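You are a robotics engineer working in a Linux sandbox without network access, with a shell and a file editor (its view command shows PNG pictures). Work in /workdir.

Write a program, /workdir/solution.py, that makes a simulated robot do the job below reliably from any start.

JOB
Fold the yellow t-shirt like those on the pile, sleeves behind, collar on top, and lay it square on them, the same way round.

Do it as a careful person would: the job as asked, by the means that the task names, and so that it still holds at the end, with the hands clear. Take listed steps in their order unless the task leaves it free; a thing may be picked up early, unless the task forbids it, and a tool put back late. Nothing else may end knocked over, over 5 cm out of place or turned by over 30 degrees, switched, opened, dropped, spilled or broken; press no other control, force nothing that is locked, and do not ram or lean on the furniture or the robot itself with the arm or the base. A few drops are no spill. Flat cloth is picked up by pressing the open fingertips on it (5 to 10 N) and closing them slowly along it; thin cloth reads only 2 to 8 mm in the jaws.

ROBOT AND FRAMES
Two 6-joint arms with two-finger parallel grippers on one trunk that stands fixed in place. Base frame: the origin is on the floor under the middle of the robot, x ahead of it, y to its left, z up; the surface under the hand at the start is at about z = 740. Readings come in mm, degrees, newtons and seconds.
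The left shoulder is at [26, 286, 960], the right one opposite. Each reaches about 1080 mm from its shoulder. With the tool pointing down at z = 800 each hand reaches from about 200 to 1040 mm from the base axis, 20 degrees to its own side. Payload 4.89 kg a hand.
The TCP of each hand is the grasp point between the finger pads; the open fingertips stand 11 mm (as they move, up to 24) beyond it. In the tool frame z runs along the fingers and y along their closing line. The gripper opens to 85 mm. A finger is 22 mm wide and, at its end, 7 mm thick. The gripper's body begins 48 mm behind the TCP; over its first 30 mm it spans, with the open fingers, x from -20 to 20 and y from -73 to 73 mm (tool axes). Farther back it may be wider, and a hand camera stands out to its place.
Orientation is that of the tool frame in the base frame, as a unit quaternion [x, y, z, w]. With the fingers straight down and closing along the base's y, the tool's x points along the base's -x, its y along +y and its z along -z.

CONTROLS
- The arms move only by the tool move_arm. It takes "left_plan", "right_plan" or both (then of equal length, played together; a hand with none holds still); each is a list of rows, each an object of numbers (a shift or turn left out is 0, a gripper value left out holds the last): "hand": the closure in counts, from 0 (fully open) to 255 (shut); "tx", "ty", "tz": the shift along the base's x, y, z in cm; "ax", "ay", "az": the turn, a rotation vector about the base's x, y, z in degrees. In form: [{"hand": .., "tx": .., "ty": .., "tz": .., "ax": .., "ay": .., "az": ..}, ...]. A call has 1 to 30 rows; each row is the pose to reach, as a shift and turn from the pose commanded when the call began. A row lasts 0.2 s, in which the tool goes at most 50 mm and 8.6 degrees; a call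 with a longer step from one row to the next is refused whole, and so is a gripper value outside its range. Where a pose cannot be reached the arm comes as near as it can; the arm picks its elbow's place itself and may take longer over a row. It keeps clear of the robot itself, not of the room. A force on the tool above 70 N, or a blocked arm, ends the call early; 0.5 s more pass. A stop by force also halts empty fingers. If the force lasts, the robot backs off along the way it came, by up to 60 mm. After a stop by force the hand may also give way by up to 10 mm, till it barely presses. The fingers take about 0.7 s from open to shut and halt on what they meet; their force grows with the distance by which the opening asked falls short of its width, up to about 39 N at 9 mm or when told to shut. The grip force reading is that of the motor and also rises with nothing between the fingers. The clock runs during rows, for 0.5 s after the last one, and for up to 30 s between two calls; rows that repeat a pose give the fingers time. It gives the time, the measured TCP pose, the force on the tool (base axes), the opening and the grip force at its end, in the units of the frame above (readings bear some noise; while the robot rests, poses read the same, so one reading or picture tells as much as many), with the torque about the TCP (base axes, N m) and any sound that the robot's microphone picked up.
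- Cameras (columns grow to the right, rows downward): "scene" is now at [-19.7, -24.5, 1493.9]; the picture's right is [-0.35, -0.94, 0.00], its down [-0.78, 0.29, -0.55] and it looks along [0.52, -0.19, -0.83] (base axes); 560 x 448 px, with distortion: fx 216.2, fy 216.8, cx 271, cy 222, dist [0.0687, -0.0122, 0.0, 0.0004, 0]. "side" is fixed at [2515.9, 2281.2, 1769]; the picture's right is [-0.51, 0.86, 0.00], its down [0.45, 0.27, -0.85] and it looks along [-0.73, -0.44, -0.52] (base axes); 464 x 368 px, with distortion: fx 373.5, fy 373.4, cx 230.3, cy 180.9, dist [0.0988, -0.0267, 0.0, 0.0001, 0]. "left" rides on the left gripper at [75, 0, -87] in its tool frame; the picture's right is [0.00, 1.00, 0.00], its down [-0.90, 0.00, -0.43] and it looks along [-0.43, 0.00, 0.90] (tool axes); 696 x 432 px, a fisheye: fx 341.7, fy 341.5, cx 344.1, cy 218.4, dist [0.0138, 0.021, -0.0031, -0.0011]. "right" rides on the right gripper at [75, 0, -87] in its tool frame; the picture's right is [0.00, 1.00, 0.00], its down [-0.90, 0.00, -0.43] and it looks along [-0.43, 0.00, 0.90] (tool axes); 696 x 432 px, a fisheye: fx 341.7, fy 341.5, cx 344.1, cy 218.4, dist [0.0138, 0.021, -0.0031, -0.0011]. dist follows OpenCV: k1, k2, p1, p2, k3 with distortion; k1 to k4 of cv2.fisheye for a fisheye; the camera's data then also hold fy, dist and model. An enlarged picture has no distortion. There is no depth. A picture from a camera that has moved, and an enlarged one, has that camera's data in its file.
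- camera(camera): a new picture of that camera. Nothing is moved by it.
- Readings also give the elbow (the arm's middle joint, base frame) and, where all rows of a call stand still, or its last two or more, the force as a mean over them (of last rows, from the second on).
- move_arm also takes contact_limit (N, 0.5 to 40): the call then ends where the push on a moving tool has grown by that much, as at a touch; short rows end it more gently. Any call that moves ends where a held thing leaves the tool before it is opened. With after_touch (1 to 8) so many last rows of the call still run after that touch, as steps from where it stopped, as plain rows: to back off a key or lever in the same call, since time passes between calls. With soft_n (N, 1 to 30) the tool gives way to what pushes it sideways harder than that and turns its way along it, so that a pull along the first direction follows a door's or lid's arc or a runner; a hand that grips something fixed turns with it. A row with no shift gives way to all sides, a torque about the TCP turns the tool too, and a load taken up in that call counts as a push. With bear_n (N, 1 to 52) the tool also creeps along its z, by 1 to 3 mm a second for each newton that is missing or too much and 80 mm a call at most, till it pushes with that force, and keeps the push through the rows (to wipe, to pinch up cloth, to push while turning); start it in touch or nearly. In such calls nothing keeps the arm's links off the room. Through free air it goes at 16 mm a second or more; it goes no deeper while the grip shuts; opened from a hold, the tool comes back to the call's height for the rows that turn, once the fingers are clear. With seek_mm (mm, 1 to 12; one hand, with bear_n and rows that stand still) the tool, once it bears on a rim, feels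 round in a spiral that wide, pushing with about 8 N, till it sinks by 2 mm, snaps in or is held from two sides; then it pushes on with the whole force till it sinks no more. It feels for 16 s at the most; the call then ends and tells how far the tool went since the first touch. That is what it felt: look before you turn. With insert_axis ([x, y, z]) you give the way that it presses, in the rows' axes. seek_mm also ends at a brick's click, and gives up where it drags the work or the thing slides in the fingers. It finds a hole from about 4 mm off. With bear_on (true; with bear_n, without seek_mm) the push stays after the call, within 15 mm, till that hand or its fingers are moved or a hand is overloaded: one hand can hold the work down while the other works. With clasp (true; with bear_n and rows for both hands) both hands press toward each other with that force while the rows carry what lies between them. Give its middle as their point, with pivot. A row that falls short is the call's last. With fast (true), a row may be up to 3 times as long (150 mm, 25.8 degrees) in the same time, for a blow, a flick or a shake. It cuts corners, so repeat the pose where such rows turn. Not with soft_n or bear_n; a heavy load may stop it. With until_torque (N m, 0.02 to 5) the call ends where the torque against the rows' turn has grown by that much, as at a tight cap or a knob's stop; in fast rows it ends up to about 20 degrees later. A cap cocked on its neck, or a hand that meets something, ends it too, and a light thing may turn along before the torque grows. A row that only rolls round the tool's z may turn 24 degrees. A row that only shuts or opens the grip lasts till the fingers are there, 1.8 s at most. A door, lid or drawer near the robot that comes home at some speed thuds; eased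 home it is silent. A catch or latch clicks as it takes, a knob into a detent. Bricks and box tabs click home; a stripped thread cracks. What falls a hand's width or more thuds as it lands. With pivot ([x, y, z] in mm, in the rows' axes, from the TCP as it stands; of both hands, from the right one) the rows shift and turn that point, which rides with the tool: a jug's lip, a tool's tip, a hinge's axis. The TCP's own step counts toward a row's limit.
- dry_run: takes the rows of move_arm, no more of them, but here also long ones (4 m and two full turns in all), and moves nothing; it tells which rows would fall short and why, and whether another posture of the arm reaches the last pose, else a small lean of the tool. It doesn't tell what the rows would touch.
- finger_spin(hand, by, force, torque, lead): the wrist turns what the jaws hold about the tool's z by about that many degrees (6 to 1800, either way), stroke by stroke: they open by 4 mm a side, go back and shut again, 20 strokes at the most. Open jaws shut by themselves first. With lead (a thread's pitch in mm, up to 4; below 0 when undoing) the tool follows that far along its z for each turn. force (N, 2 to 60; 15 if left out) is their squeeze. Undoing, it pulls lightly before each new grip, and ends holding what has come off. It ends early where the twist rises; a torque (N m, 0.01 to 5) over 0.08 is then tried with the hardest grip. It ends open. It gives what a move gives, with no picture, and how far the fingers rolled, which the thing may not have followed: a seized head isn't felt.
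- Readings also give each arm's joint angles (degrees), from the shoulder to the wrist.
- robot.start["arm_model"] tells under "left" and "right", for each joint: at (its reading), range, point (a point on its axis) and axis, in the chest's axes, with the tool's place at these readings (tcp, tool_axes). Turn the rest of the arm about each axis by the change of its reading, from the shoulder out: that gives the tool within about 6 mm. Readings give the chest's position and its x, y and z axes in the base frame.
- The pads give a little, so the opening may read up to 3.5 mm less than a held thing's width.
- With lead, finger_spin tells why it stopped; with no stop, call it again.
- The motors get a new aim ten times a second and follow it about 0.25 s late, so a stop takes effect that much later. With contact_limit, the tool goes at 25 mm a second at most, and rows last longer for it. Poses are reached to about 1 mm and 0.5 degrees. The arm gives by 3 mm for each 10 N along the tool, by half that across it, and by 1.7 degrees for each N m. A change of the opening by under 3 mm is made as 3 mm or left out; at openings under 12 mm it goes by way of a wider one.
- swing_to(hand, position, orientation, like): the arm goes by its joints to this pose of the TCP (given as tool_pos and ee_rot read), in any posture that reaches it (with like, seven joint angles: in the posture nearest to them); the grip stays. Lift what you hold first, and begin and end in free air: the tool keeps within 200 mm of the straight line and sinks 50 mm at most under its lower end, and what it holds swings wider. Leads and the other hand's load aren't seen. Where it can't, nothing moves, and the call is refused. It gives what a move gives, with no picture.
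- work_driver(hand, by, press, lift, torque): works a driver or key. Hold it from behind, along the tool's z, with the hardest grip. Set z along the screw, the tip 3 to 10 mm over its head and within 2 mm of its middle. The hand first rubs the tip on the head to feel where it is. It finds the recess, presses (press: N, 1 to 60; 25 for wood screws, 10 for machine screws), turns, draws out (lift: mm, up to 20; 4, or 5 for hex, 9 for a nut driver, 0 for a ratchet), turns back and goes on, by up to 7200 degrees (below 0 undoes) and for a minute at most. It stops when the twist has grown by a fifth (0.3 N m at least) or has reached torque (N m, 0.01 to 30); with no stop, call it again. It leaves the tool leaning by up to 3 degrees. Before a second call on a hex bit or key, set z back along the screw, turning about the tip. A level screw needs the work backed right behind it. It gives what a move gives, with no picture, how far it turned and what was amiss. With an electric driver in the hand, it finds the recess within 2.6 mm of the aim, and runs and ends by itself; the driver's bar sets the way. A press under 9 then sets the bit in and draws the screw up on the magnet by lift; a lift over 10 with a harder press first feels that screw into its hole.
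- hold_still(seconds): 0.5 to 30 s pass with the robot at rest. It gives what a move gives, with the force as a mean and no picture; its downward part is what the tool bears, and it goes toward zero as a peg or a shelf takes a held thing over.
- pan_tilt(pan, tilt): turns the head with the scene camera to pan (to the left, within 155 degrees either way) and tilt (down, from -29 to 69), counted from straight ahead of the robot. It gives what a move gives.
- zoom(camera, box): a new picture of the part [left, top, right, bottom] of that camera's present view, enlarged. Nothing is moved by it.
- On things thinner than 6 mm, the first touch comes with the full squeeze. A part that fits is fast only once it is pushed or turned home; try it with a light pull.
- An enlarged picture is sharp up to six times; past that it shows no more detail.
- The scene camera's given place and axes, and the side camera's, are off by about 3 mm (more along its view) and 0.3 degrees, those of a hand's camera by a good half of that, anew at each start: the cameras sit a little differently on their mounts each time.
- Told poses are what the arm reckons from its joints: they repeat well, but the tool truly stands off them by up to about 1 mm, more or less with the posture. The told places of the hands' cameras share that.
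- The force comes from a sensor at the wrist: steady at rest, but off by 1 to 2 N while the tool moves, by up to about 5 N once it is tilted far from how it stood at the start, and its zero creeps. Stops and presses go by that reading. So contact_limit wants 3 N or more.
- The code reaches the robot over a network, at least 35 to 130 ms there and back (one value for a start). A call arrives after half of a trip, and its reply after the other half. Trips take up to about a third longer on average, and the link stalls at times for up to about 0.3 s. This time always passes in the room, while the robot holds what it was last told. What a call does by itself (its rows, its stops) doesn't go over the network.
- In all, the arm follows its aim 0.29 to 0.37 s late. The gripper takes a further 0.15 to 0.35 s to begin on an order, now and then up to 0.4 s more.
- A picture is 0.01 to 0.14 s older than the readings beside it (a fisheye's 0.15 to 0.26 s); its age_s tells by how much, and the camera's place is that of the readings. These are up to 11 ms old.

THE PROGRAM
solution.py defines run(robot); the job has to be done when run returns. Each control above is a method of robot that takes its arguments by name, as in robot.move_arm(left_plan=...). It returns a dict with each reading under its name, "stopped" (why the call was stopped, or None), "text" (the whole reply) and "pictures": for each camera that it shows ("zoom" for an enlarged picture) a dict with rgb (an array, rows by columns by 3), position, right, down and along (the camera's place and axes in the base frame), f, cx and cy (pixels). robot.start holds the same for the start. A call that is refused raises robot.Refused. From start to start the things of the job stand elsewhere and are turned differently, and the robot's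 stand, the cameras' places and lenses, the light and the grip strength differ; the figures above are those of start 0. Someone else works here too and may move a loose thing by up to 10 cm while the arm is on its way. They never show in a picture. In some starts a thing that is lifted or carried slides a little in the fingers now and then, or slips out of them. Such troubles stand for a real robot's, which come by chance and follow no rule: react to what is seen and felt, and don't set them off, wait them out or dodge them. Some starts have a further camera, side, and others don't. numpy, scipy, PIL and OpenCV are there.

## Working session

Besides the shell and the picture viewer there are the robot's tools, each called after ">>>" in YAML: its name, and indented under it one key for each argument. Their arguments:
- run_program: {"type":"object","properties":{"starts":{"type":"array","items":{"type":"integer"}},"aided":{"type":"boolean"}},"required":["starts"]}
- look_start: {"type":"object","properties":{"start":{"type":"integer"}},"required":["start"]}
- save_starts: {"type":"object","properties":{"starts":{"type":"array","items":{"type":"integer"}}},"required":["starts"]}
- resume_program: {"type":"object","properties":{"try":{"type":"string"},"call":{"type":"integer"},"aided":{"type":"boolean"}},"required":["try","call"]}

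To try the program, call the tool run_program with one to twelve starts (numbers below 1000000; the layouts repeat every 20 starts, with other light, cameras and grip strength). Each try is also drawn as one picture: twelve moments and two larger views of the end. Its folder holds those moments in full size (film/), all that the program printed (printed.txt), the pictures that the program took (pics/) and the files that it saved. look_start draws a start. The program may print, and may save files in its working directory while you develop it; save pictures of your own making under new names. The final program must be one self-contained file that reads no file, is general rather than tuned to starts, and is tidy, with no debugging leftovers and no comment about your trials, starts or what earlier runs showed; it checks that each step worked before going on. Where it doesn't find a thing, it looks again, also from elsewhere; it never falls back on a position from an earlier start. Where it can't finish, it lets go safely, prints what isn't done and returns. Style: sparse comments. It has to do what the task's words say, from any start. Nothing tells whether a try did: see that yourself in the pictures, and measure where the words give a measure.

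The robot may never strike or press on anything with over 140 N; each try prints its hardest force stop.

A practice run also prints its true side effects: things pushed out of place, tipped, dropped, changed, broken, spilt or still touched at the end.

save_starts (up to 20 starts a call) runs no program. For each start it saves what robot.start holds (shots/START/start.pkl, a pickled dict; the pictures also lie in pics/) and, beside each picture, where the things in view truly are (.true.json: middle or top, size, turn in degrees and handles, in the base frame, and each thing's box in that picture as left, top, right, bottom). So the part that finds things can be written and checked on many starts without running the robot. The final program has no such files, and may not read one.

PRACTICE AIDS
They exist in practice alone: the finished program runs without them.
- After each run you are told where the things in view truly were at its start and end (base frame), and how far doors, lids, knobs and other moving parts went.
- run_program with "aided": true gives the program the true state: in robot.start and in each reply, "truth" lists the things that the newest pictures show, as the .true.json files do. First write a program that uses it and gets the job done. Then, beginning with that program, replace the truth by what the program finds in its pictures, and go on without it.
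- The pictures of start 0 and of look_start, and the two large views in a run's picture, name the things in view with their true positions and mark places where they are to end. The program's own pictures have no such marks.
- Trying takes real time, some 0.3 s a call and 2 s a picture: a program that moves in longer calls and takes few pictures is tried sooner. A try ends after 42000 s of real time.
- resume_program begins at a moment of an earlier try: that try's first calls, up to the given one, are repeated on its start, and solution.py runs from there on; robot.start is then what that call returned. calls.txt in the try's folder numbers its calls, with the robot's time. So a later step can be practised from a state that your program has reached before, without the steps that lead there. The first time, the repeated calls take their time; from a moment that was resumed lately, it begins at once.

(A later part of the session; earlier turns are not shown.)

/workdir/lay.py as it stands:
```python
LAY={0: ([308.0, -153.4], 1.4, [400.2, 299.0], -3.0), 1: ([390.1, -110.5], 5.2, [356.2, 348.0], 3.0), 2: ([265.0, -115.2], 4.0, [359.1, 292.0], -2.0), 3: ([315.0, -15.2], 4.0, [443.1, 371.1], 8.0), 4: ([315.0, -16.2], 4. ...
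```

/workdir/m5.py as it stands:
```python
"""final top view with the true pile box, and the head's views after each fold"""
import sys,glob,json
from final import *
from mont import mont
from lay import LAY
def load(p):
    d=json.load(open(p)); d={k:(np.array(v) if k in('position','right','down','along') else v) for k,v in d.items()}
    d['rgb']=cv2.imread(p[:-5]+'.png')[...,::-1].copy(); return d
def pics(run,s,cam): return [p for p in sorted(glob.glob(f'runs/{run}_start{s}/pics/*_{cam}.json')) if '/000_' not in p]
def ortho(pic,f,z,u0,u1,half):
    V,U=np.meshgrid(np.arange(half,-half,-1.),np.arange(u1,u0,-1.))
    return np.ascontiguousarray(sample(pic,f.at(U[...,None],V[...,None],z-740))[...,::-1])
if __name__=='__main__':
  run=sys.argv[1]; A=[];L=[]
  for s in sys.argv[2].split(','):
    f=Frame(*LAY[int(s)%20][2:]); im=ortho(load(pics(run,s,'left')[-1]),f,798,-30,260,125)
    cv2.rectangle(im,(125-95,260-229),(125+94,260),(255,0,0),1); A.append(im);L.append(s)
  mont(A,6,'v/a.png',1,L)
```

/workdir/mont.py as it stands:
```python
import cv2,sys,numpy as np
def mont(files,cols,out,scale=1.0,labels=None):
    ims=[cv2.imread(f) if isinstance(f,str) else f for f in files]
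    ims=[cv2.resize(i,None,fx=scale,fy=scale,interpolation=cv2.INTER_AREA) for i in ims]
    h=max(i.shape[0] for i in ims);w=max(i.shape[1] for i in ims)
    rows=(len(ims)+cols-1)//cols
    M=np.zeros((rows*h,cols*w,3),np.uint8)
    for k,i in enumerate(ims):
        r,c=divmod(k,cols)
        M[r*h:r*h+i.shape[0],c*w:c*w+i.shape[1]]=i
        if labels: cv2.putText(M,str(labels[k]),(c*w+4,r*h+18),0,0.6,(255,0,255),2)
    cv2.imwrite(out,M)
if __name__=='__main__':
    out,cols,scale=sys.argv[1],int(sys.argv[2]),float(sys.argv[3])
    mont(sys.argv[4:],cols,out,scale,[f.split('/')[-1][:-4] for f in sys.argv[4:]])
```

View /workdir/v/b.png

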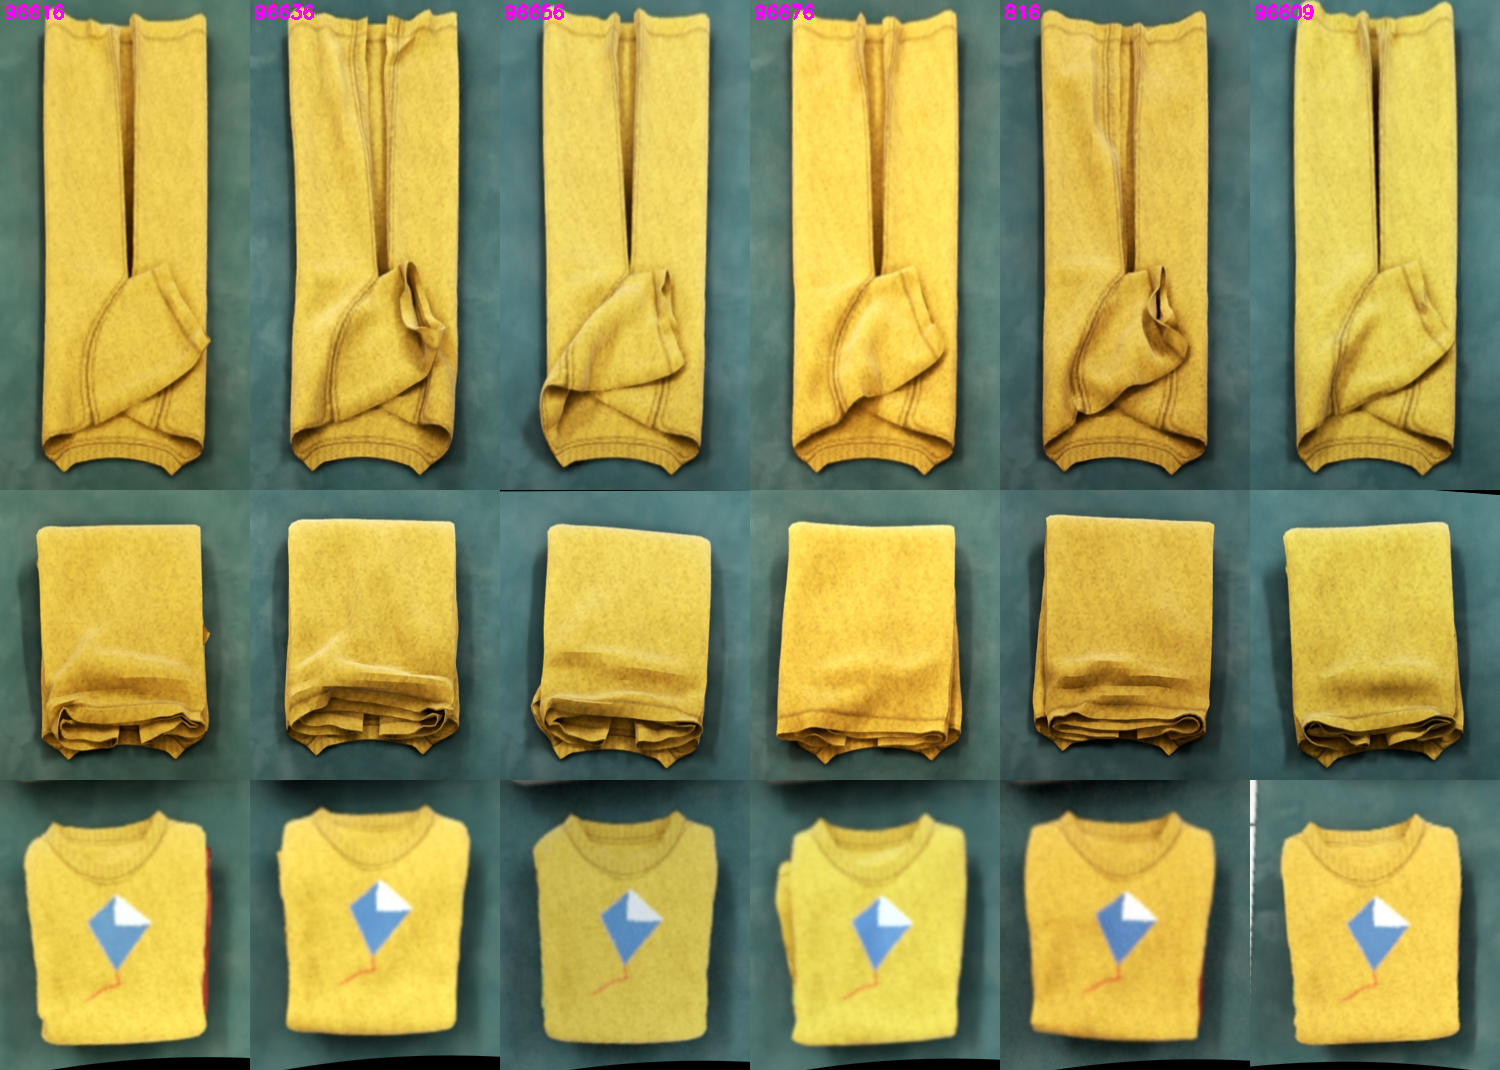

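>>> run_program:
  starts: [41000,52002,63003,74004,85006,96008,107015,118016,129017,130013,141009,152011]

```text
start 41000: the program ran to its end; ended at 210 s after 175 calls; force stops 0; side effects: none; picture: runs/085_start41000/film.png
truly, at the start (base frame, mm): yellow t-shirt middle [528.0, -148.0, 742.0], its own corners (two of the hem, then the upper outer ends) [[755.0, 24.0, 742.0], [763.0, -309.0, 742.0], [420.0, -403.0, 743.0], [407.0, 101.0, 743.0]], the middle of its top edge [325.0, -153.0, 742.0], 100% lying open; jam jar middle [543.0, -509.0, 773.0], turned -90.0 degrees; folded t-shirt middle [514.0, 293.0, 771.0], turned -93.0 degrees; folded t-shirt middle [524.0, 293.0, 750.0], turned -95.0 degrees; washing basket middle [790.0, 265.0, 777.0], turned -88.0 degrees; jam jar middle [543.0, -595.0, 773.0], turned -90.0 degrees; jam jar middle [464.0, -552.0, 773.0], turned -90.0 degrees; jam jar middle [543.0, -681.0, 773.0], turned -90.0 degrees; jar clip middle [388.0, -514.0, 760.0], turned -84.0 degrees; jam jar middle [464.0, -638.0, 773.0], turned -90.0 degrees
truly, at the end (base frame, mm): yellow t-shirt middle [497.0, 305.0, 794.0], its own corners (two of the hem, then the upper outer ends) [[600.0, 354.0, 787.0], [602.0, 258.0, 790.0], [540.0, 361.0, 791.0], [535.0, 238.0, 804.0]], the middle of its top edge [605.0, 307.0, 789.0], 26% lying open; folded t-shirt middle [514.0, 293.0, 771.0], turned -93.0 degrees; folded t-shirt middle [524.0, 293.0, 750.0], turned -95.0 degrees; jam jar middle [543.0, -509.0, 773.0], turned -90.0 degrees; washing basket middle [790.0, 265.0, 777.0], turned -88.0 degrees; jam jar middle [464.0, -552.0, 773.0], turned -90.0 degrees; jam jar middle [543.0, -595.0, 773.0], turned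 -90.0 degrees; jar clip middle [388.0, -514.0, 760.0], turned -84.0 degrees; jam jar middle [464.0, -638.0, 773.0], turned -90.0 degrees; jam jar middle [543.0, -681.0, 773.0], turned -90.0 degrees; jar clip middle [388.0, -610.0, 760.0], turned -94.0 degrees; jar clip middle [309.0, -562.0, 760.0], turned -97.0 degrees
The shirt measures 219 x 177 mm, the pile 218 x 177 mm; edges within 19 mm, turned by 4 degrees.

start 52002: the program ran to its end; ended at 189 s after 168 calls; force stops 0; side effects: none; picture: runs/085_start52002/film.png
truly, at the start (base frame, mm): yellow t-shirt middle [484.0, -100.0, 742.0], its own corners (two of the hem, then the upper outer ends) [[703.0, 82.0, 742.0], [727.0, -250.0, 742.0], [387.0, -360.0, 743.0], [352.0, 143.0, 743.0]], the middle of its top edge [282.0, -115.0, 742.0], 100% lying open; jam jar middle [543.0, -509.0, 773.0], turned -90.0 degrees; jam jar middle [464.0, -552.0, 773.0], turned -90.0 degrees; jam jar middle [543.0, -595.0, 773.0], turned -90.0 degrees; jar clip middle [388.0, -514.0, 760.0], turned -84.0 degrees; washing basket middle [790.0, 265.0, 777.0], turned -88.0 degrees; folded t-shirt middle [473.0, 288.0, 771.0], turned -92.0 degrees; jam jar middle [464.0, -638.0, 773.0], turned -90.0 degrees; folded t-shirt middle [483.0, 288.0, 750.0], turned -95.0 degrees; jar clip middle [388.0, -610.0, 760.0], turned -94.0 degrees; jam jar middle [543.0, -681.0, 773.0], turned -90.0 degrees; jar clip middle [309.0, -562.0, 760.0], turned -97.0 degrees
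truly, at the end (base frame, mm): yellow t-shirt middle [464.0, 294.0, 794.0], its own corners (two of the hem, then the upper outer ends) [[569.0, 311.0, 786.0], [555.0, 275.0, 797.0], [517.0, 345.0, 795.0], [498.0, 235.0, 791.0]], the middle of its top edge [573.0, 304.0, 787.0], 25% lying open; folded t-shirt middle [473.0, 288.0, 771.0], turned -92.0 degrees; folded t-shirt middle [483.0, 288.0, 750.0], turned -95.0 degrees; jam jar middle [543.0, -509.0, 773.0], turned -90.0 degrees; washing basket middle [790.0, 265.0, 777.0], turned -88.0 degrees; jam jar middle [464.0, -552.0, 773.0], turned -90.0 degrees; jam jar middle [543.0, -595.0, 773.0], turned -90.0 degrees; jar clip middle [388.0, -514.0, 760.0], turned -84.0 degrees; jam jar middle [464.0, -638.0, 773.0], turned -90.0 degrees; jam jar middle [543.0, -681.0, 773.0], turned -90.0 degrees; jar clip middle [388.0, -610.0, 760.0], turned -94.0 degrees; jar clip middle [309.0, -562.0, 760.0], turned -97.0 degrees
The shirt measures 220 x 173 mm, the pile 219 x 177 mm; edges within 10 mm, turned by 2 degrees.

start 63003: the program ran to its end; ended at 191 s after 164 calls; force stops 0; side effects: none; picture: runs/085_start63003/film.png
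truly, at the start (base frame, mm): yellow t-shirt middle [534.0, 0.0, 742.0], its own corners (two of the hem, then the upper outer ends) [[753.0, 182.0, 742.0], [777.0, -150.0, 742.0], [437.0, -260.0, 743.0], [402.0, 243.0, 743.0]], the middle of its top edge [332.0, -15.0, 742.0], 100% lying open; jam jar middle [593.0, -409.0, 773.0], turned -90.0 degrees; folded t-shirt middle [556.0, 387.0, 771.0], turned -82.0 degrees; jar clip middle [438.0, -414.0, 760.0], turned -84.0 degrees; folded t-shirt middle [567.0, 397.0, 750.0], turned -85.0 degrees; jam jar middle [514.0, -452.0, 773.0], turned -90.0 degrees; jam jar middle [593.0, -495.0, 773.0], turned -90.0 degrees; jar clip middle [359.0, -462.0, 760.0], turned -97.0 degrees; jar clip middle [438.0, -510.0, 760.0], turned -94.0 degrees; jam jar middle [514.0, -538.0, 773.0], turned -90.0 degrees; washing basket middle [840.0, 365.0, 777.0], turned -88.0 degrees
truly, at the end (base frame, mm): yellow t-shirt middle [547.0, 390.0, 794.0], its own corners (two of the hem, then the upper outer ends) [[629.0, 451.0, 785.0], [636.0, 348.0, 786.0], [596.0, 447.0, 802.0], [598.0, 341.0, 792.0]], the middle of its top edge [661.0, 417.0, 783.0], 27% lying open; jam jar middle [593.0, -409.0, 773.0], turned -90.0 degrees; folded t-shirt middle [556.0, 387.0, 771.0], turned -82.0 degrees; folded t-shirt middle [567.0, 397.0, 750.0], turned -85.0 degrees; jam jar middle [514.0, -452.0, 773.0], turned -90.0 degrees; jam jar middle [593.0, -495.0, 773.0], turned -90.0 degrees; jar clip middle [438.0, -414.0, 760.0], turned -84.0 degrees; jam jar middle [514.0, -538.0, 773.0], turned -90.0 degrees; jam jar middle [593.0, -581.0, 773.0], turned -90.0 degrees; jar clip middle [438.0, -510.0, 760.0], turned -94.0 degrees; washing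 basket middle [840.0, 365.0, 777.0], turned -88.0 degrees; jar clip middle [359.0, -462.0, 760.0], turned -97.0 degrees; jar clip middle [438.0, -606.0, 760.0], turned -81.0 degrees; jar clip middle [359.0, -558.0, 760.0], turned -87.0 degrees
The shirt measures 234 x 177 mm, the pile 219 x 178 mm; edges within 12 mm, turned by 1 degrees.

start 74004: the program ran to its end; ended at 214 s after 168 calls; force stops 0; side effects: child tee is still touched; picture: runs/085_start74004/film.png
truly, at the start (base frame, mm): yellow t-shirt middle [534.0, 0.0, 742.0], its own corners (two of the hem, then the upper outer ends) [[753.0, 182.0, 742.0], [777.0, -150.0, 742.0], [437.0, -260.0, 743.0], [402.0, 243.0, 743.0]], the middle of its top edge [332.0, -15.0, 742.0], 100% lying open; folded t-shirt middle [528.0, 377.0, 771.0], turned -82.0 degrees; folded t-shirt middle [540.0, 387.0, 750.0], turned -85.0 degrees; jam jar middle [593.0, -409.0, 773.0], turned -90.0 degrees; washing basket middle [840.0, 365.0, 777.0], turned -88.0 degrees; jam jar middle [514.0, -452.0, 773.0], turned -90.0 degrees; jam jar middle [593.0, -495.0, 773.0], turned -90.0 degrees; jar clip middle [438.0, -414.0, 760.0], turned -84.0 degrees; jam jar middle [514.0, -538.0, 773.0], turned -90.0 degrees; jar clip middle [438.0, -510.0, 760.0], turned -94.0 degrees; jam jar middle [593.0, -581.0, 773.0], turned -90.0 degrees; jar clip middle [359.0, -462.0, 760.0], turned -97.0 degrees
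truly, at the end (base frame, mm): yellow t-shirt middle [578.0, 380.0, 857.0], its own corners (two of the hem, then the upper outer ends) [[543.0, 469.0, 783.0], [548.0, 354.0, 786.0], [524.0, 419.0, 782.0], [576.0, 414.0, 808.0]], the middle of its top edge [659.0, 412.0, 790.0], 15% lying open; jam jar middle [593.0, -409.0, 773.0], turned -90.0 degrees; folded t-shirt middle [528.0, 377.0, 771.0], turned -82.0 degrees; folded t-shirt middle [540.0, 387.0, 750.0], turned -85.0 degrees; jam jar middle [514.0, -452.0, 773.0], turned -90.0 degrees; jam jar middle [593.0, -495.0, 773.0], turned -90.0 degrees; jar clip middle [438.0, -414.0, 760.0], turned -84.0 degrees; jam jar middle [514.0, -538.0, 773.0], turned -90.0 degrees; jam jar middle [593.0, -581.0, 773.0], turned -90.0 degrees; jar clip middle [438.0, -510.0, 760.0], turned -94.0 degrees; washing basket middle [840.0, 365.0, 777.0], turned -88.0 degrees; jar clip middle [359.0, -462.0, 760.0], turned -97.0 degrees; jar clip middle [438.0, -606.0, 760.0], turned -81.0 degrees; jar clip middle [359.0, -558.0, 760.0], turned -87.0 degrees
The shirt measures 289 x 173 mm, the pile 218 x 177 mm; edges within 104 mm, turned by 41 degrees.
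Stopped: the shirt isn't the size of the others. Not done: laying it square on the pile.

start 85006: the program ran to its end; ended at 189 s after 161 calls; force stops 0; side effects: none; picture: runs/085_start85006/film.png
truly, at the start (base frame, mm): yellow t-shirt middle [487.0, 15.0, 742.0], its own corners (two of the hem, then the upper outer ends) [[707.0, 196.0, 742.0], [729.0, -137.0, 742.0], [389.0, -245.0, 743.0], [356.0, 259.0, 743.0]], the middle of its top edge [285.0, 2.0, 742.0], 100% lying open; folded t-shirt middle [484.0, 438.0, 771.0], turned -94.0 degrees; folded t-shirt middle [494.0, 437.0, 750.0], turned -97.0 degrees; jam jar middle [543.0, -359.0, 773.0], turned -90.0 degrees; washing basket middle [790.0, 415.0, 777.0], turned -88.0 degrees; jam jar middle [464.0, -402.0, 773.0], turned -90.0 degrees; jar clip middle [388.0, -364.0, 760.0], turned -84.0 degrees; jam jar middle [543.0, -445.0, 773.0], turned -90.0 degrees; jam jar middle [464.0, -488.0, 773.0], turned -90.0 degrees; jar clip middle [388.0, -460.0, 760.0], turned -94.0 degrees; jar clip middle [309.0, -412.0, 760.0], turned -97.0 degrees
truly, at the end (base frame, mm): yellow t-shirt middle [471.0, 442.0, 794.0], its own corners (two of the hem, then the upper outer ends) [[572.0, 464.0, 786.0], [564.0, 411.0, 787.0], [519.0, 504.0, 798.0], [512.0, 378.0, 796.0]], the middle of its top edge [588.0, 443.0, 783.0], 26% lying open; jam jar middle [543.0, -359.0, 773.0], turned -90.0 degrees; jam jar middle [543.0, -445.0, 773.0], turned -90.0 degrees; jam jar middle [464.0, -402.0, 773.0], turned -90.0 degrees; folded t-shirt middle [484.0, 438.0, 771.0], turned -94.0 degrees; folded t-shirt middle [494.0, 437.0, 750.0], turned -97.0 degrees; jam jar middle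 [464.0, -488.0, 773.0], turned -90.0 degrees; jam jar middle [543.0, -531.0, 773.0], turned -90.0 degrees; washing basket middle [790.0, 415.0, 777.0], turned -88.0 degrees; jar clip middle [388.0, -364.0, 760.0], turned -84.0 degrees; jar clip middle [388.0, -460.0, 760.0], turned -94.0 degrees; jar clip middle [309.0, -412.0, 760.0], turned -97.0 degrees; jar clip middle [388.0, -556.0, 760.0], turned -81.0 degrees; jar clip middle [309.0, -508.0, 760.0], turned -87.0 degrees
The shirt measures 231 x 172 mm, the pile 220 x 178 mm; edges within 6 mm, turned by 1 degrees.

start 96008: the program ran to its end; ended at 198 s after 166 calls; force stops 0; side effects: none; picture: runs/085_start96008/film.png
truly, at the start (base frame, mm): yellow t-shirt middle [534.0, -50.0, 742.0], its own corners (two of the hem, then the upper outer ends) [[753.0, 132.0, 742.0], [777.0, -200.0, 742.0], [437.0, -310.0, 743.0], [402.0, 193.0, 743.0]], the middle of its top edge [332.0, -65.0, 742.0], 100% lying open; jam jar middle [593.0, -459.0, 773.0], turned -90.0 degrees; jam jar middle [593.0, -545.0, 773.0], turned -90.0 degrees; jam jar middle [514.0, -502.0, 773.0], turned -90.0 degrees; folded t-shirt middle [573.0, 309.0, 771.0], turned -88.0 degrees; folded t-shirt middle [583.0, 314.0, 750.0], turned -91.0 degrees; jam jar middle [514.0, -588.0, 773.0], turned -90.0 degrees; jar clip middle [438.0, -464.0, 760.0], turned -84.0 degrees; jam jar middle [593.0, -631.0, 773.0], turned -90.0 degrees; jar clip middle [438.0, -560.0, 760.0], turned -94.0 degrees; jar clip middle [359.0, -512.0, 760.0], turned -97.0 degrees; jar clip middle [438.0, -656.0, 760.0], turned -81.0 degrees; washing basket middle [840.0, 315.0, 777.0], turned -88.0 degrees; jar clip middle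 [359.0, -608.0, 760.0], turned -87.0 degrees
truly, at the end (base frame, mm): yellow t-shirt middle [558.0, 313.0, 794.0], its own corners (two of the hem, then the upper outer ends) [[656.0, 341.0, 787.0], [650.0, 298.0, 788.0], [602.0, 376.0, 799.0], [592.0, 250.0, 792.0]], the middle of its top edge [672.0, 325.0, 783.0], 25% lying open; folded t-shirt middle [572.0, 309.0, 771.0], turned -88.0 degrees; folded t-shirt middle [583.0, 314.0, 750.0], turned -91.0 degrees; jam jar middle [593.0, -459.0, 773.0], turned -90.0 degrees; jam jar middle [514.0, -502.0, 773.0], turned -90.0 degrees; jam jar middle [593.0, -545.0, 773.0], turned -90.0 degrees; jar clip middle [438.0, -464.0, 760.0], turned -84.0 degrees; washing basket middle [840.0, 315.0, 777.0], turned -88.0 degrees; jam jar middle [514.0, -588.0, 773.0], turned -90.0 degrees; jar clip middle [438.0, -560.0, 760.0], turned -94.0 degrees; jam jar middle [593.0, -631.0, 773.0], turned -90.0 degrees; jar clip middle [359.0, -512.0, 760.0], turned -97.0 degrees; jar clip middle [438.0, -656.0, 760.0], turned -81.0 degrees; jar clip middle [359.0, -608.0, 760.0], turned -87.0 degrees
The shirt measures 230 x 168 mm, the pile 219 x 177 mm; edges within 7 mm, turned by -0 degrees.

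start 107015: the program ran to its end; ended at 190 s after 166 calls; force stops 0; side effects: none; picture: runs/085_start107015/film.png
truly, at the start (base frame, mm): yellow t-shirt middle [534.0, -50.0, 742.0], its own corners (two of the hem, then the upper outer ends) [[753.0, 132.0, 742.0], [777.0, -200.0, 742.0], [437.0, -310.0, 743.0], [402.0, 193.0, 743.0]], the middle of its top edge [332.0, -64.0, 742.0], 100% lying open; jam jar middle [593.0, -459.0, 773.0], turned -90.0 degrees; jam jar middle [514.0, -502.0, 773.0], turned -90.0 degrees; jam jar middle [593.0, -545.0, 773.0], turned -90.0 degrees; folded t-shirt middle [554.0, 338.0, 771.0], turned -85.0 degrees; jar clip middle [438.0, -464.0, 760.0], turned -84.0 degrees; folded t-shirt middle [566.0, 346.0, 750.0], turned -87.0 degrees; jam jar middle [514.0, -588.0, 773.0], turned -90.0 degrees; jam jar middle [593.0, -631.0, 773.0], turned -90.0 degrees; jar clip middle [438.0, -560.0, 760.0], turned -94.0 degrees; jar clip middle [359.0, -512.0, 760.0], turned -97.0 degrees
truly, at the end (base frame, mm): yellow t-shirt middle [547.0, 345.0, 793.0], its own corners (two of the hem, then the upper outer ends) [[633.0, 389.0, 790.0], [637.0, 321.0, 787.0], [583.0, 393.0, 795.0], [590.0, 289.0, 790.0]], the middle of its top edge [666.0, 367.0, 782.0], 27% lying open; folded t-shirt middle [554.0, 338.0, 771.0], turned -85.0 degrees; folded t-shirt middle [566.0, 346.0, 750.0], turned -87.0 degrees; jam jar middle [593.0, -459.0, 773.0], turned -90.0 degrees; jam jar middle [514.0, -502.0, 773.0], turned -90.0 degrees; jam jar middle [593.0, -545.0, 773.0], turned -90.0 degrees; jar clip middle [438.0, -464.0, 760.0], turned -84.0 degrees; washing basket middle [840.0, 315.0, 777.0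], turned -88.0 degrees; jam jar middle [514.0, -588.0, 773.0], turned -90.0 degrees; jar clip middle [438.0, -560.0, 760.0], turned -94.0 degrees; jam jar middle [593.0, -631.0, 773.0], turned -90.0 degrees; jar clip middle [359.0, -512.0, 760.0], turned -97.0 degrees; jar clip middle [438.0, -656.0, 760.0], turned -81.0 degrees; jar clip middle [359.0, -608.0, 760.0], turned -87.0 degrees
The shirt measures 228 x 176 mm, the pile 218 x 177 mm; edges within 14 mm, turned by 4 degrees.

start 118016: the program ran to its end; ended at 190 s after 163 calls; force stops 0; side effects: none; picture: runs/085_start118016/film.png
truly, at the start (base frame, mm): yellow t-shirt middle [645.0, -53.0, 742.0], its own corners (two of the hem, then the upper outer ends) [[876.0, 114.0, 742.0], [877.0, -219.0, 742.0], [531.0, -306.0, 743.0], [530.0, 199.0, 743.0]], the middle of its top edge [442.0, -53.0, 742.0], 100% lying open; folded t-shirt middle [659.0, 362.0, 771.0], turned -94.0 degrees; folded t-shirt middle [669.0, 361.0, 750.0], turned -97.0 degrees; jar clip middle [538.0, -414.0, 760.0], turned -84.0 degrees; jam jar middle [693.0, -409.0, 773.0], turned -90.0 degrees; jam jar middle [614.0, -452.0, 773.0], turned -90.0 degrees; washing basket middle [940.0, 365.0, 777.0], turned -88.0 degrees; jar clip middle [459.0, -462.0, 760.0], turned -97.0 degrees; jam jar middle [693.0, -495.0, 773.0], turned -90.0 degrees; jar clip middle [538.0, -510.0, 760.0], turned -94.0 degrees; jam jar middle [614.0, -538.0, 773.0], turned -90.0 degrees
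truly, at the end (base frame, mm): yellow t-shirt middle [650.0, 363.0, 793.0], its own corners (two of the hem, then the upper outer ends) [[744.0, 402.0, 788.0], [731.0, 307.0, 785.0], [706.0, 419.0, 803.0], [699.0, 312.0, 796.0]], the middle of its top edge [769.0, 362.0, 783.0], 28% lying open; folded t-shirt middle [659.0, 362.0, 771.0], turned -94.0 degrees; jam jar middle [693.0, -409.0, 773.0], turned -90.0 degrees; jam jar middle [614.0, -452.0, 773.0], turned -90.0 degrees; jar clip middle [538.0, -414.0, 760.0], turned -84.0 degrees; folded t-shirt middle [669.0, 361.0, 750.0], turned -97.0 degrees; jam jar middle [693.0, -495.0, 773.0], turned -90.0 degrees; jar clip middle [538.0, -510.0, 760.0], turned -94.0 degrees; jar clip middle [459.0, -462.0, 760.0], turned -97.0 degrees; jam jar middle [614.0, -538.0, 773.0], turned -90.0 degrees; jam jar middle [693.0, -581.0, 773.0], turned -90.0 degrees; jar clip middle [459.0, -558.0, 760.0], turned -87.0 degrees; jar clip middle [538.0, -606.0, 760.0], turned -81.0 degrees; washing basket middle [940.0, 365.0, 777.0], turned -88.0 degrees
The shirt measures 232 x 178 mm, the pile 219 x 177 mm; edges within 8 mm, turned by 2 degrees.

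start 129017: the program ran to its end; ended at 196 s after 165 calls; force stops 0; side effects: none; picture: runs/085_start129017/film.png
truly, at the start (base frame, mm): yellow t-shirt middle [559.0, 63.0, 742.0], its own corners (two of the hem, then the upper outer ends) [[778.0, 245.0, 742.0], [802.0, -87.0, 742.0], [462.0, -197.0, 742.0], [427.0, 306.0, 742.0]], the middle of its top edge [357.0, 48.0, 742.0], 100% lying open; jam jar middle [593.0, -309.0, 773.0], turned -90.0 degrees; folded t-shirt middle [516.0, 494.0, 771.0], turned -87.0 degrees; jam jar middle [514.0, -352.0, 773.0], turned -90.0 degrees; jar clip middle [438.0, -314.0, 760.0], turned -84.0 degrees; folded t-shirt middle [527.0, 499.0, 750.0], turned -90.0 degrees; jam jar middle [593.0, -395.0, 773.0], turned -90.0 degrees; jar clip middle [359.0, -362.0, 760.0], turned -97.0 degrees; jar clip middle [438.0, -410.0, 760.0], turned -94.0 degrees; jam jar middle [514.0, -438.0, 773.0], turned -90.0 degrees
truly, at the end (base frame, mm): yellow t-shirt middle [507.0, 492.0, 793.0], its own corners (two of the hem, then the upper outer ends) [[607.0, 530.0, 786.0], [605.0, 468.0, 789.0], [552.0, 549.0, 799.0], [553.0, 438.0, 791.0]], the middle of its top edge [619.0, 493.0, 783.0], 27% lying open; jam jar middle [593.0, -309.0, 773.0], turned -90.0 degrees; jam jar middle [593.0, -395.0, 773.0], turned -90.0 degrees; jam jar middle [514.0, -352.0, 773.0], turned -90.0 degrees; jam jar middle [514.0, -438.0, 773.0], turned -90.0 degrees; jam jar middle [593.0, -481.0, 773.0], turned -90.0 degrees; jar clip middle [438.0, -314.0, 760.0], turned -84.0 degrees; folded t-shirt middle [516.0, 494.0, 771.0], turned -87.0 degrees; jar clip middle [438.0, -410.0, 760.0], turned -94.0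 degrees; folded t-shirt middle [527.0, 499.0, 750.0], turned -90.0 degrees; jar clip middle [438.0, -506.0, 760.0], turned -81.0 degrees; jar clip middle [359.0, -362.0, 760.0], turned -97.0 degrees; jar clip middle [359.0, -458.0, 760.0], turned -87.0 degrees; washing basket middle [840.0, 465.0, 777.0], turned -88.0 degrees; leaflet middle [769.0, -680.0, 873.0], turned -90.0 degrees
The shirt measures 225 x 179 mm, the pile 219 x 177 mm; edges within 8 mm, turned by -2 degrees.

start 130013: the program ran to its end; ended at 191 s after 174 calls; force stops 0; side effects: none; picture: runs/085_start130013/film.png
truly, at the start (base frame, mm): yellow t-shirt middle [589.0, -148.0, 742.0], its own corners (two of the hem, then the upper outer ends) [[804.0, 40.0, 742.0], [835.0, -292.0, 742.0], [498.0, -409.0, 743.0], [451.0, 93.0, 743.0]], the middle of its top edge [387.0, -166.0, 742.0], 100% lying open; jam jar middle [593.0, -509.0, 773.0], turned -90.0 degrees; jam jar middle [514.0, -552.0, 773.0], turned -90.0 degrees; jar clip middle [438.0, -514.0, 760.0], turned -84.0 degrees; jam jar middle [593.0, -595.0, 773.0], turned -90.0 degrees; folded t-shirt middle [499.0, 282.0, 771.0], turned -88.0 degrees; jar clip middle [359.0, -562.0, 760.0], turned -97.0 degrees; jar clip middle [438.0, -610.0, 760.0], turned -94.0 degrees; jam jar middle [514.0, -638.0, 773.0], turned -90.0 degrees; folded t-shirt middle [510.0, 287.0, 750.0], turned -90.0 degrees; jam jar middle [593.0, -681.0, 773.0], turned -90.0 degrees; jar clip middle [359.0, -658.0, 760.0], turned -87.0 degrees; jar clip middle [438.0, -706.0, 760.0], turned -81.0 degrees
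truly, at the end (base frame, mm): yellow t-shirt middle [487.0, 286.0, 795.0], its own corners (two of the hem, then the upper outer ends) [[578.0, 316.0, 783.0], [578.0, 239.0, 784.0], [525.0, 339.0, 795.0], [539.0, 224.0, 805.0]], the middle of its top edge [600.0, 294.0, 783.0], 26% lying open; folded t-shirt middle [499.0, 282.0, 771.0], turned -88.0 degrees; folded t-shirt middle [510.0, 287.0, 750.0], turned -90.0 degrees; jam jar middle [593.0, -509.0, 773.0], turned -90.0 degrees; jam jar middle [514.0, -552.0, 773.0], turned -90.0 degrees; jar clip middle [438.0, -514.0, 760.0], turned -84.0 degrees; washing basket middle [840.0, 265.0, 777.0], turned -88.0 degrees; jam jar middle [593.0, -595.0, 773.0], turned -90.0 degrees; jam jar middle [514.0, -638.0, 773.0], turned -90.0 degrees; jar clip middle [438.0, -610.0, 760.0], turned -94.0 degrees; jar clip middle [359.0, -562.0, 760.0], turned -97.0 degrees; jam jar middle [593.0, -681.0, 773.0], turned -90.0 degrees
The shirt measures 228 x 176 mm, the pile 219 x 177 mm; edges within 6 mm, turned by -1 degrees.

start 141009: the program ran to its end; ended at 184 s after 157 calls; force stops 0; side effects: none; picture: runs/085_start141009/film.png
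truly, at the start (base frame, mm): yellow t-shirt middle [634.0, 0.0, 742.0], its own corners (two of the hem, then the upper outer ends) [[853.0, 182.0, 742.0], [877.0, -150.0, 742.0], [537.0, -260.0, 743.0], [502.0, 243.0, 743.0]], the middle of its top edge [432.0, -15.0, 742.0], 100% lying open; jam jar middle [693.0, -409.0, 773.0], turned -90.0 degrees; folded t-shirt middle [623.0, 394.0, 771.0], turned -88.0 degrees; jam jar middle [614.0, -452.0, 773.0], turned -90.0 degrees; jar clip middle [538.0, -414.0, 760.0], turned -84.0 degrees; folded t-shirt middle [634.0, 399.0, 750.0], turned -90.0 degrees; jam jar middle [693.0, -495.0, 773.0], turned -90.0 degrees; jam jar middle [614.0, -538.0, 773.0], turned -90.0 degrees; jar clip middle [459.0, -462.0, 760.0], turned -97.0 degrees; jar clip middle [538.0, -510.0, 760.0], turned -94.0 degrees
truly, at the end (base frame, mm): yellow t-shirt middle [616.0, 390.0, 794.0], its own corners (two of the hem, then the upper outer ends) [[719.0, 432.0, 789.0], [720.0, 364.0, 792.0], [657.0, 452.0, 803.0], [667.0, 334.0, 796.0]], the middle of its top edge [727.0, 388.0, 785.0], 26% lying open; folded t-shirt middle [623.0, 394.0, 771.0], turned -88.0 degrees; jam jar middle [693.0, -409.0, 773.0], turned -90.0 degrees; jam jar middle [614.0, -452.0, 773.0], turned -90.0 degrees; jar clip middle [538.0, -414.0, 760.0], turned -84.0 degrees; folded t-shirt middle [634.0, 399.0, 750.0], turned -90.0 degrees; jam jar middle [693.0, -495.0, 773.0], turned -90.0 degrees; jar clip middle [538.0, -510.0, 760.0], turned -94.0 degrees; jar clip middle [459.0, -462.0, 760.0], turned -97.0 degrees; jam jar middle [614.0, -538.0, 773.0], turned -90.0 degrees; jam jar middle [693.0, -581.0, 773.0], turned -90.0 degrees; jar clip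 middle [459.0, -558.0, 760.0], turned -87.0 degrees; jar clip middle [538.0, -606.0, 760.0], turned -81.0 degrees; washing basket middle [940.0, 365.0, 777.0], turned -88.0 degrees
The shirt measures 225 x 177 mm, the pile 217 x 177 mm; edges within 7 mm, turned by -2 degrees.

start 152011: the program ran to its end; ended at 179 s after 168 calls; force stops 0; side effects: none; picture: runs/085_start152011/film.png
truly, at the start (base frame, mm): yellow t-shirt middle [555.0, -61.0, 742.0], its own corners (two of the hem, then the upper outer ends) [[754.0, 143.0, 742.0], [812.0, -185.0, 742.0], [486.0, -329.0, 743.0], [398.0, 167.0, 743.0]], the middle of its top edge [355.0, -96.0, 742.0], 100% lying open; washing basket middle [840.0, 365.0, 777.0], turned -88.0 degrees; folded t-shirt middle [465.0, 363.0, 771.0], turned -84.0 degrees; jam jar middle [593.0, -409.0, 773.0], turned -90.0 degrees; folded t-shirt middle [477.0, 372.0, 750.0], turned -86.0 degrees; jam jar middle [514.0, -452.0, 773.0], turned -90.0 degrees; jar clip middle [438.0, -414.0, 760.0], turned -84.0 degrees; jam jar middle [593.0, -495.0, 773.0], turned -90.0 degrees
truly, at the end (base frame, mm): yellow t-shirt middle [455.0, 363.0, 793.0], its own corners (two of the hem, then the upper outer ends) [[527.0, 404.0, 790.0], [552.0, 324.0, 787.0], [500.0, 426.0, 793.0], [522.0, 312.0, 806.0]], the middle of its top edge [572.0, 370.0, 783.0], 28% lying open; jam jar middle [593.0, -409.0, 773.0], turned -90.0 degrees; folded t-shirt middle [465.0, 363.0, 771.0], turned -84.0 degrees; jam jar middle [514.0, -452.0, 773.0], turned -90.0 degrees; jam jar middle [593.0, -495.0, 773.0], turned -90.0 degrees; folded t-shirt middle [477.0, 372.0, 750.0], turned -86.0 degrees; jar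 clip middle [438.0, -414.0, 760.0], turned -84.0 degrees; jam jar middle [514.0, -538.0, 773.0], turned -90.0 degrees; jam jar middle [593.0, -581.0, 773.0], turned -90.0 degrees; jar clip middle [438.0, -510.0, 760.0], turned -94.0 degrees; washing basket middle [840.0, 365.0, 777.0], turned -88.0 degrees; jar clip middle [359.0, -462.0, 760.0], turned -97.0 degrees; jar clip middle [438.0, -606.0, 760.0], turned -81.0 degrees; jar clip middle [359.0, -558.0, 760.0], turned -87.0 degrees
The shirt measures 236 x 177 mm, the pile 219 x 177 mm; edges within 10 mm, turned by -0 degrees.
```

```bash
cd /workdir; python3 m14.py 085; python3 m5.py 085 41000,52002,63003,74004,85006,96008,107015,118016,129017,130013,141009,152011; awk '{printf "%s:%s:%s  ",$1,$2,$4}' runs/085_start74004/calls.txt | fold -w 200 | tail -9; echo; ls runs/085_start74004/film runs/085_start74004/pics | grep -v json | tr '\n' ' '
```

```text
107015 12|0, 118016 0|0, 129017 0|0, 130013 0|0, 141009 0|0, 152011 0|0, 41000 0|0, 52002 0|0, 63003 0|0, 74004 0|23, 85006 0|0, 96008 0|0
 84:102.0:move_arm  85:102.1:dry_run  86:105.5:move_arm  87:105.6:camera  88:106.1:zoom  89:106.2:camera  90:106.6:zoom  91:108.2:move_arm  92:109.3:hold_still  93:109.5:camera  94:111.9:move_arm  95:
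113.0:hold_still  96:113.2:camera  97:115.5:move_arm  98:115.6:camera  99:116.1:zoom  100:116.2:dry_run  101:116.4:dry_run  102:116.5:dry_run  103:120.0:move_arm  104:120.1:camera  105:121.6:hold_stil
l  106:121.7:camera  107:121.9:camera  108:123.2:move_arm  109:124.6:move_arm  110:126.7:move_arm  111:130.0:move_arm  112:131.2:hold_still  113:131.3:camera  114:131.5:dry_run  115:131.7:dry_run  116
:131.8:dry_run  117:135.9:move_arm  118:136.1:dry_run  119:136.2:dry_run  120:136.4:dry_run  121:140.7:move_arm  122:140.8:dry_run  123:144.2:move_arm  124:144.3:dry_run  125:148.0:move_arm  126:149.4
:move_arm  127:150.5:hold_still  128:150.7:camera  129:153.0:move_arm  130:155.0:move_arm  131:156.1:move_arm  132:157.7:move_arm  133:159.6:move_arm  134:160.7:move_arm  135:162.2:move_arm  136:164.2
:move_arm  137:165.3:move_arm  138:166.9:move_arm  139:168.8:move_arm  140:170.0:move_arm  141:171.9:move_arm  142:173.8:move_arm  143:175.0:move_arm  144:176.7:move_arm  145:178.7:move_arm  146:179.8
:move_arm  147:181.5:move_arm  148:183.5:move_arm  149:184.6:move_arm  150:186.3:move_arm  151:188.3:move_arm  152:189.4:move_arm  153:190.9:move_arm  154:192.9:move_arm  155:194.0:move_arm  156:195.8
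:move_arm  157:197.7:move_arm  158:198.8:move_arm  159:201.0:move_arm  160:202.9:move_arm  161:204.1:move_arm  162:206.0:move_arm  163:207.9:move_arm  164:209.1:move_arm  165:210.8:move_arm  166:211.9
:hold_still  167:212.1:camera  168:214.3:move_arm  
runs/085_start74004/film: 00_0s.png 01_10s.png 02_29s.png 03_46s.png 04_61s.png 05_81s.png 06_99s.png 07_106s.png 08_127s.png 09_149s.png 10_186s.png 11_214s.png  runs/085_start74004/pics: 000_left.png 000_right.png 000_scene.png 000_side.png 004_scene.png 005_zoom.png 008_left.png 009_scene.png 011_scene.png 012_zoom.png 015_left.png 019_left.png 021_scene.png 022_zoom.png 027_scene.png 029_right.png 030_left.png 042_scene.png 043_zoom.png 049_scene.png 050_zoom.png 054_scene.png 056_left.png 057_right.png 069_scene.png 070_zoom.png 076_scene.png 077_zoom.png 082_scene.png 084_left.png 085_right.png 098_scene.png 099_zoom.png 100_scene.png 101_zoom.png 104_left.png 108_left.png 110_scene.png 111_zoom.png 116_scene.png 118_left.png 119_right.png 126_scene.png 143_left.png 188_left.png 
```

View /workdir/runs/085_start74004/film.png

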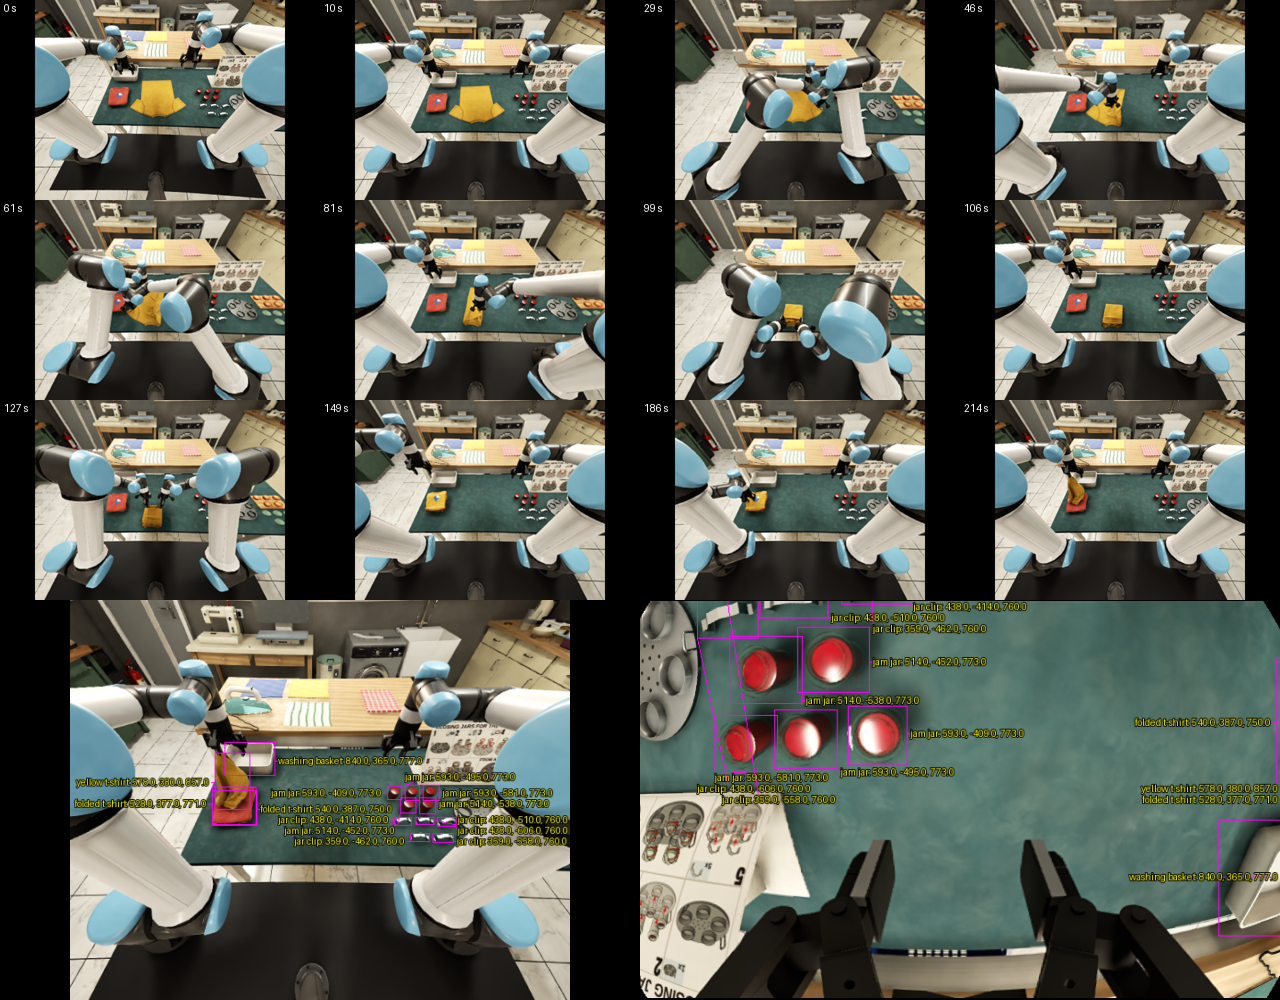

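View /workdir/v/a.png

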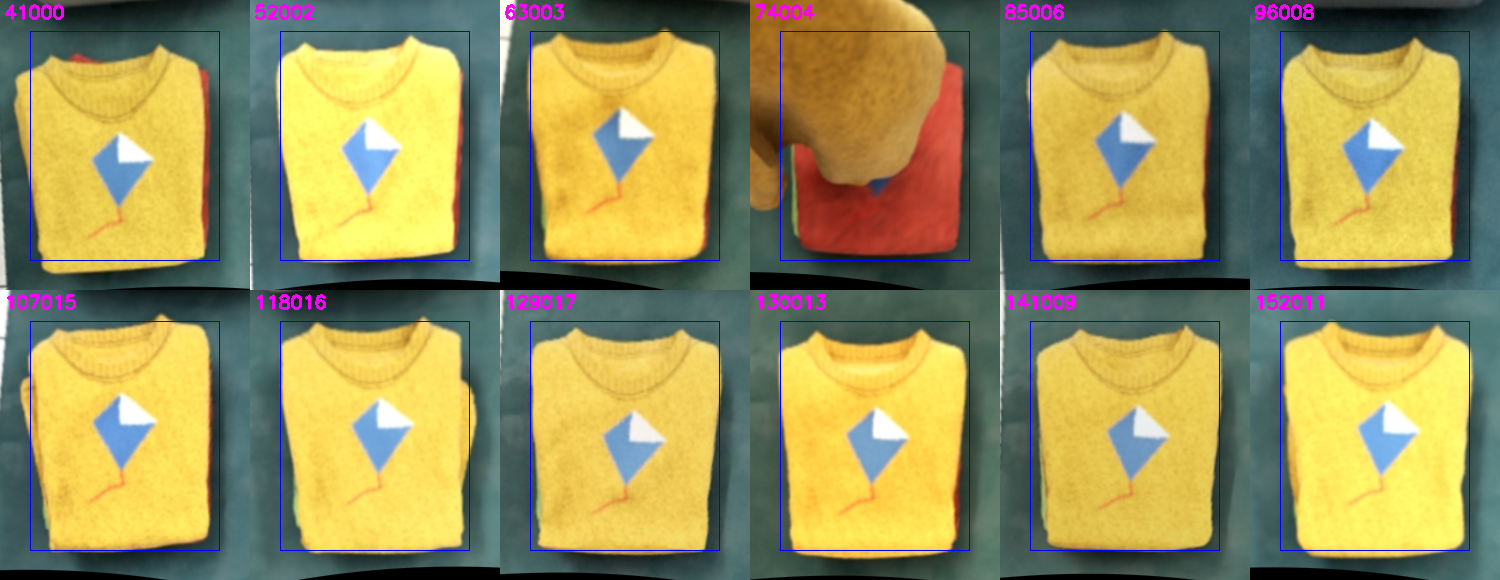

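```bash
cd /workdir && python3 - <<'E'
import cv2,numpy as np
d='runs/085_start74004/'
a=cv2.imread(d+'pics/143_left.png'); b=cv2.imread(d+'pics/188_left.png')
row=[]
for n in ('09_149s','10_186s','11_214s'):
    im=cv2.imread(d+f'film/{n}.png'); print(im.shape)
    h,w=im.shape[:2]; c=im[int(h*.25):int(h*.62),int(w*.17):int(w*.47)]
    row.append(cv2.resize(c,(464,460),interpolation=cv2.INTER_CUBIC))
cv2.imwrite('v/b.png',np.vstack([np.hstack([a,b]),np.hstack(row)]))
E
```

```text
(400, 640, 3)
(400, 640, 3)
(400, 640, 3)
```

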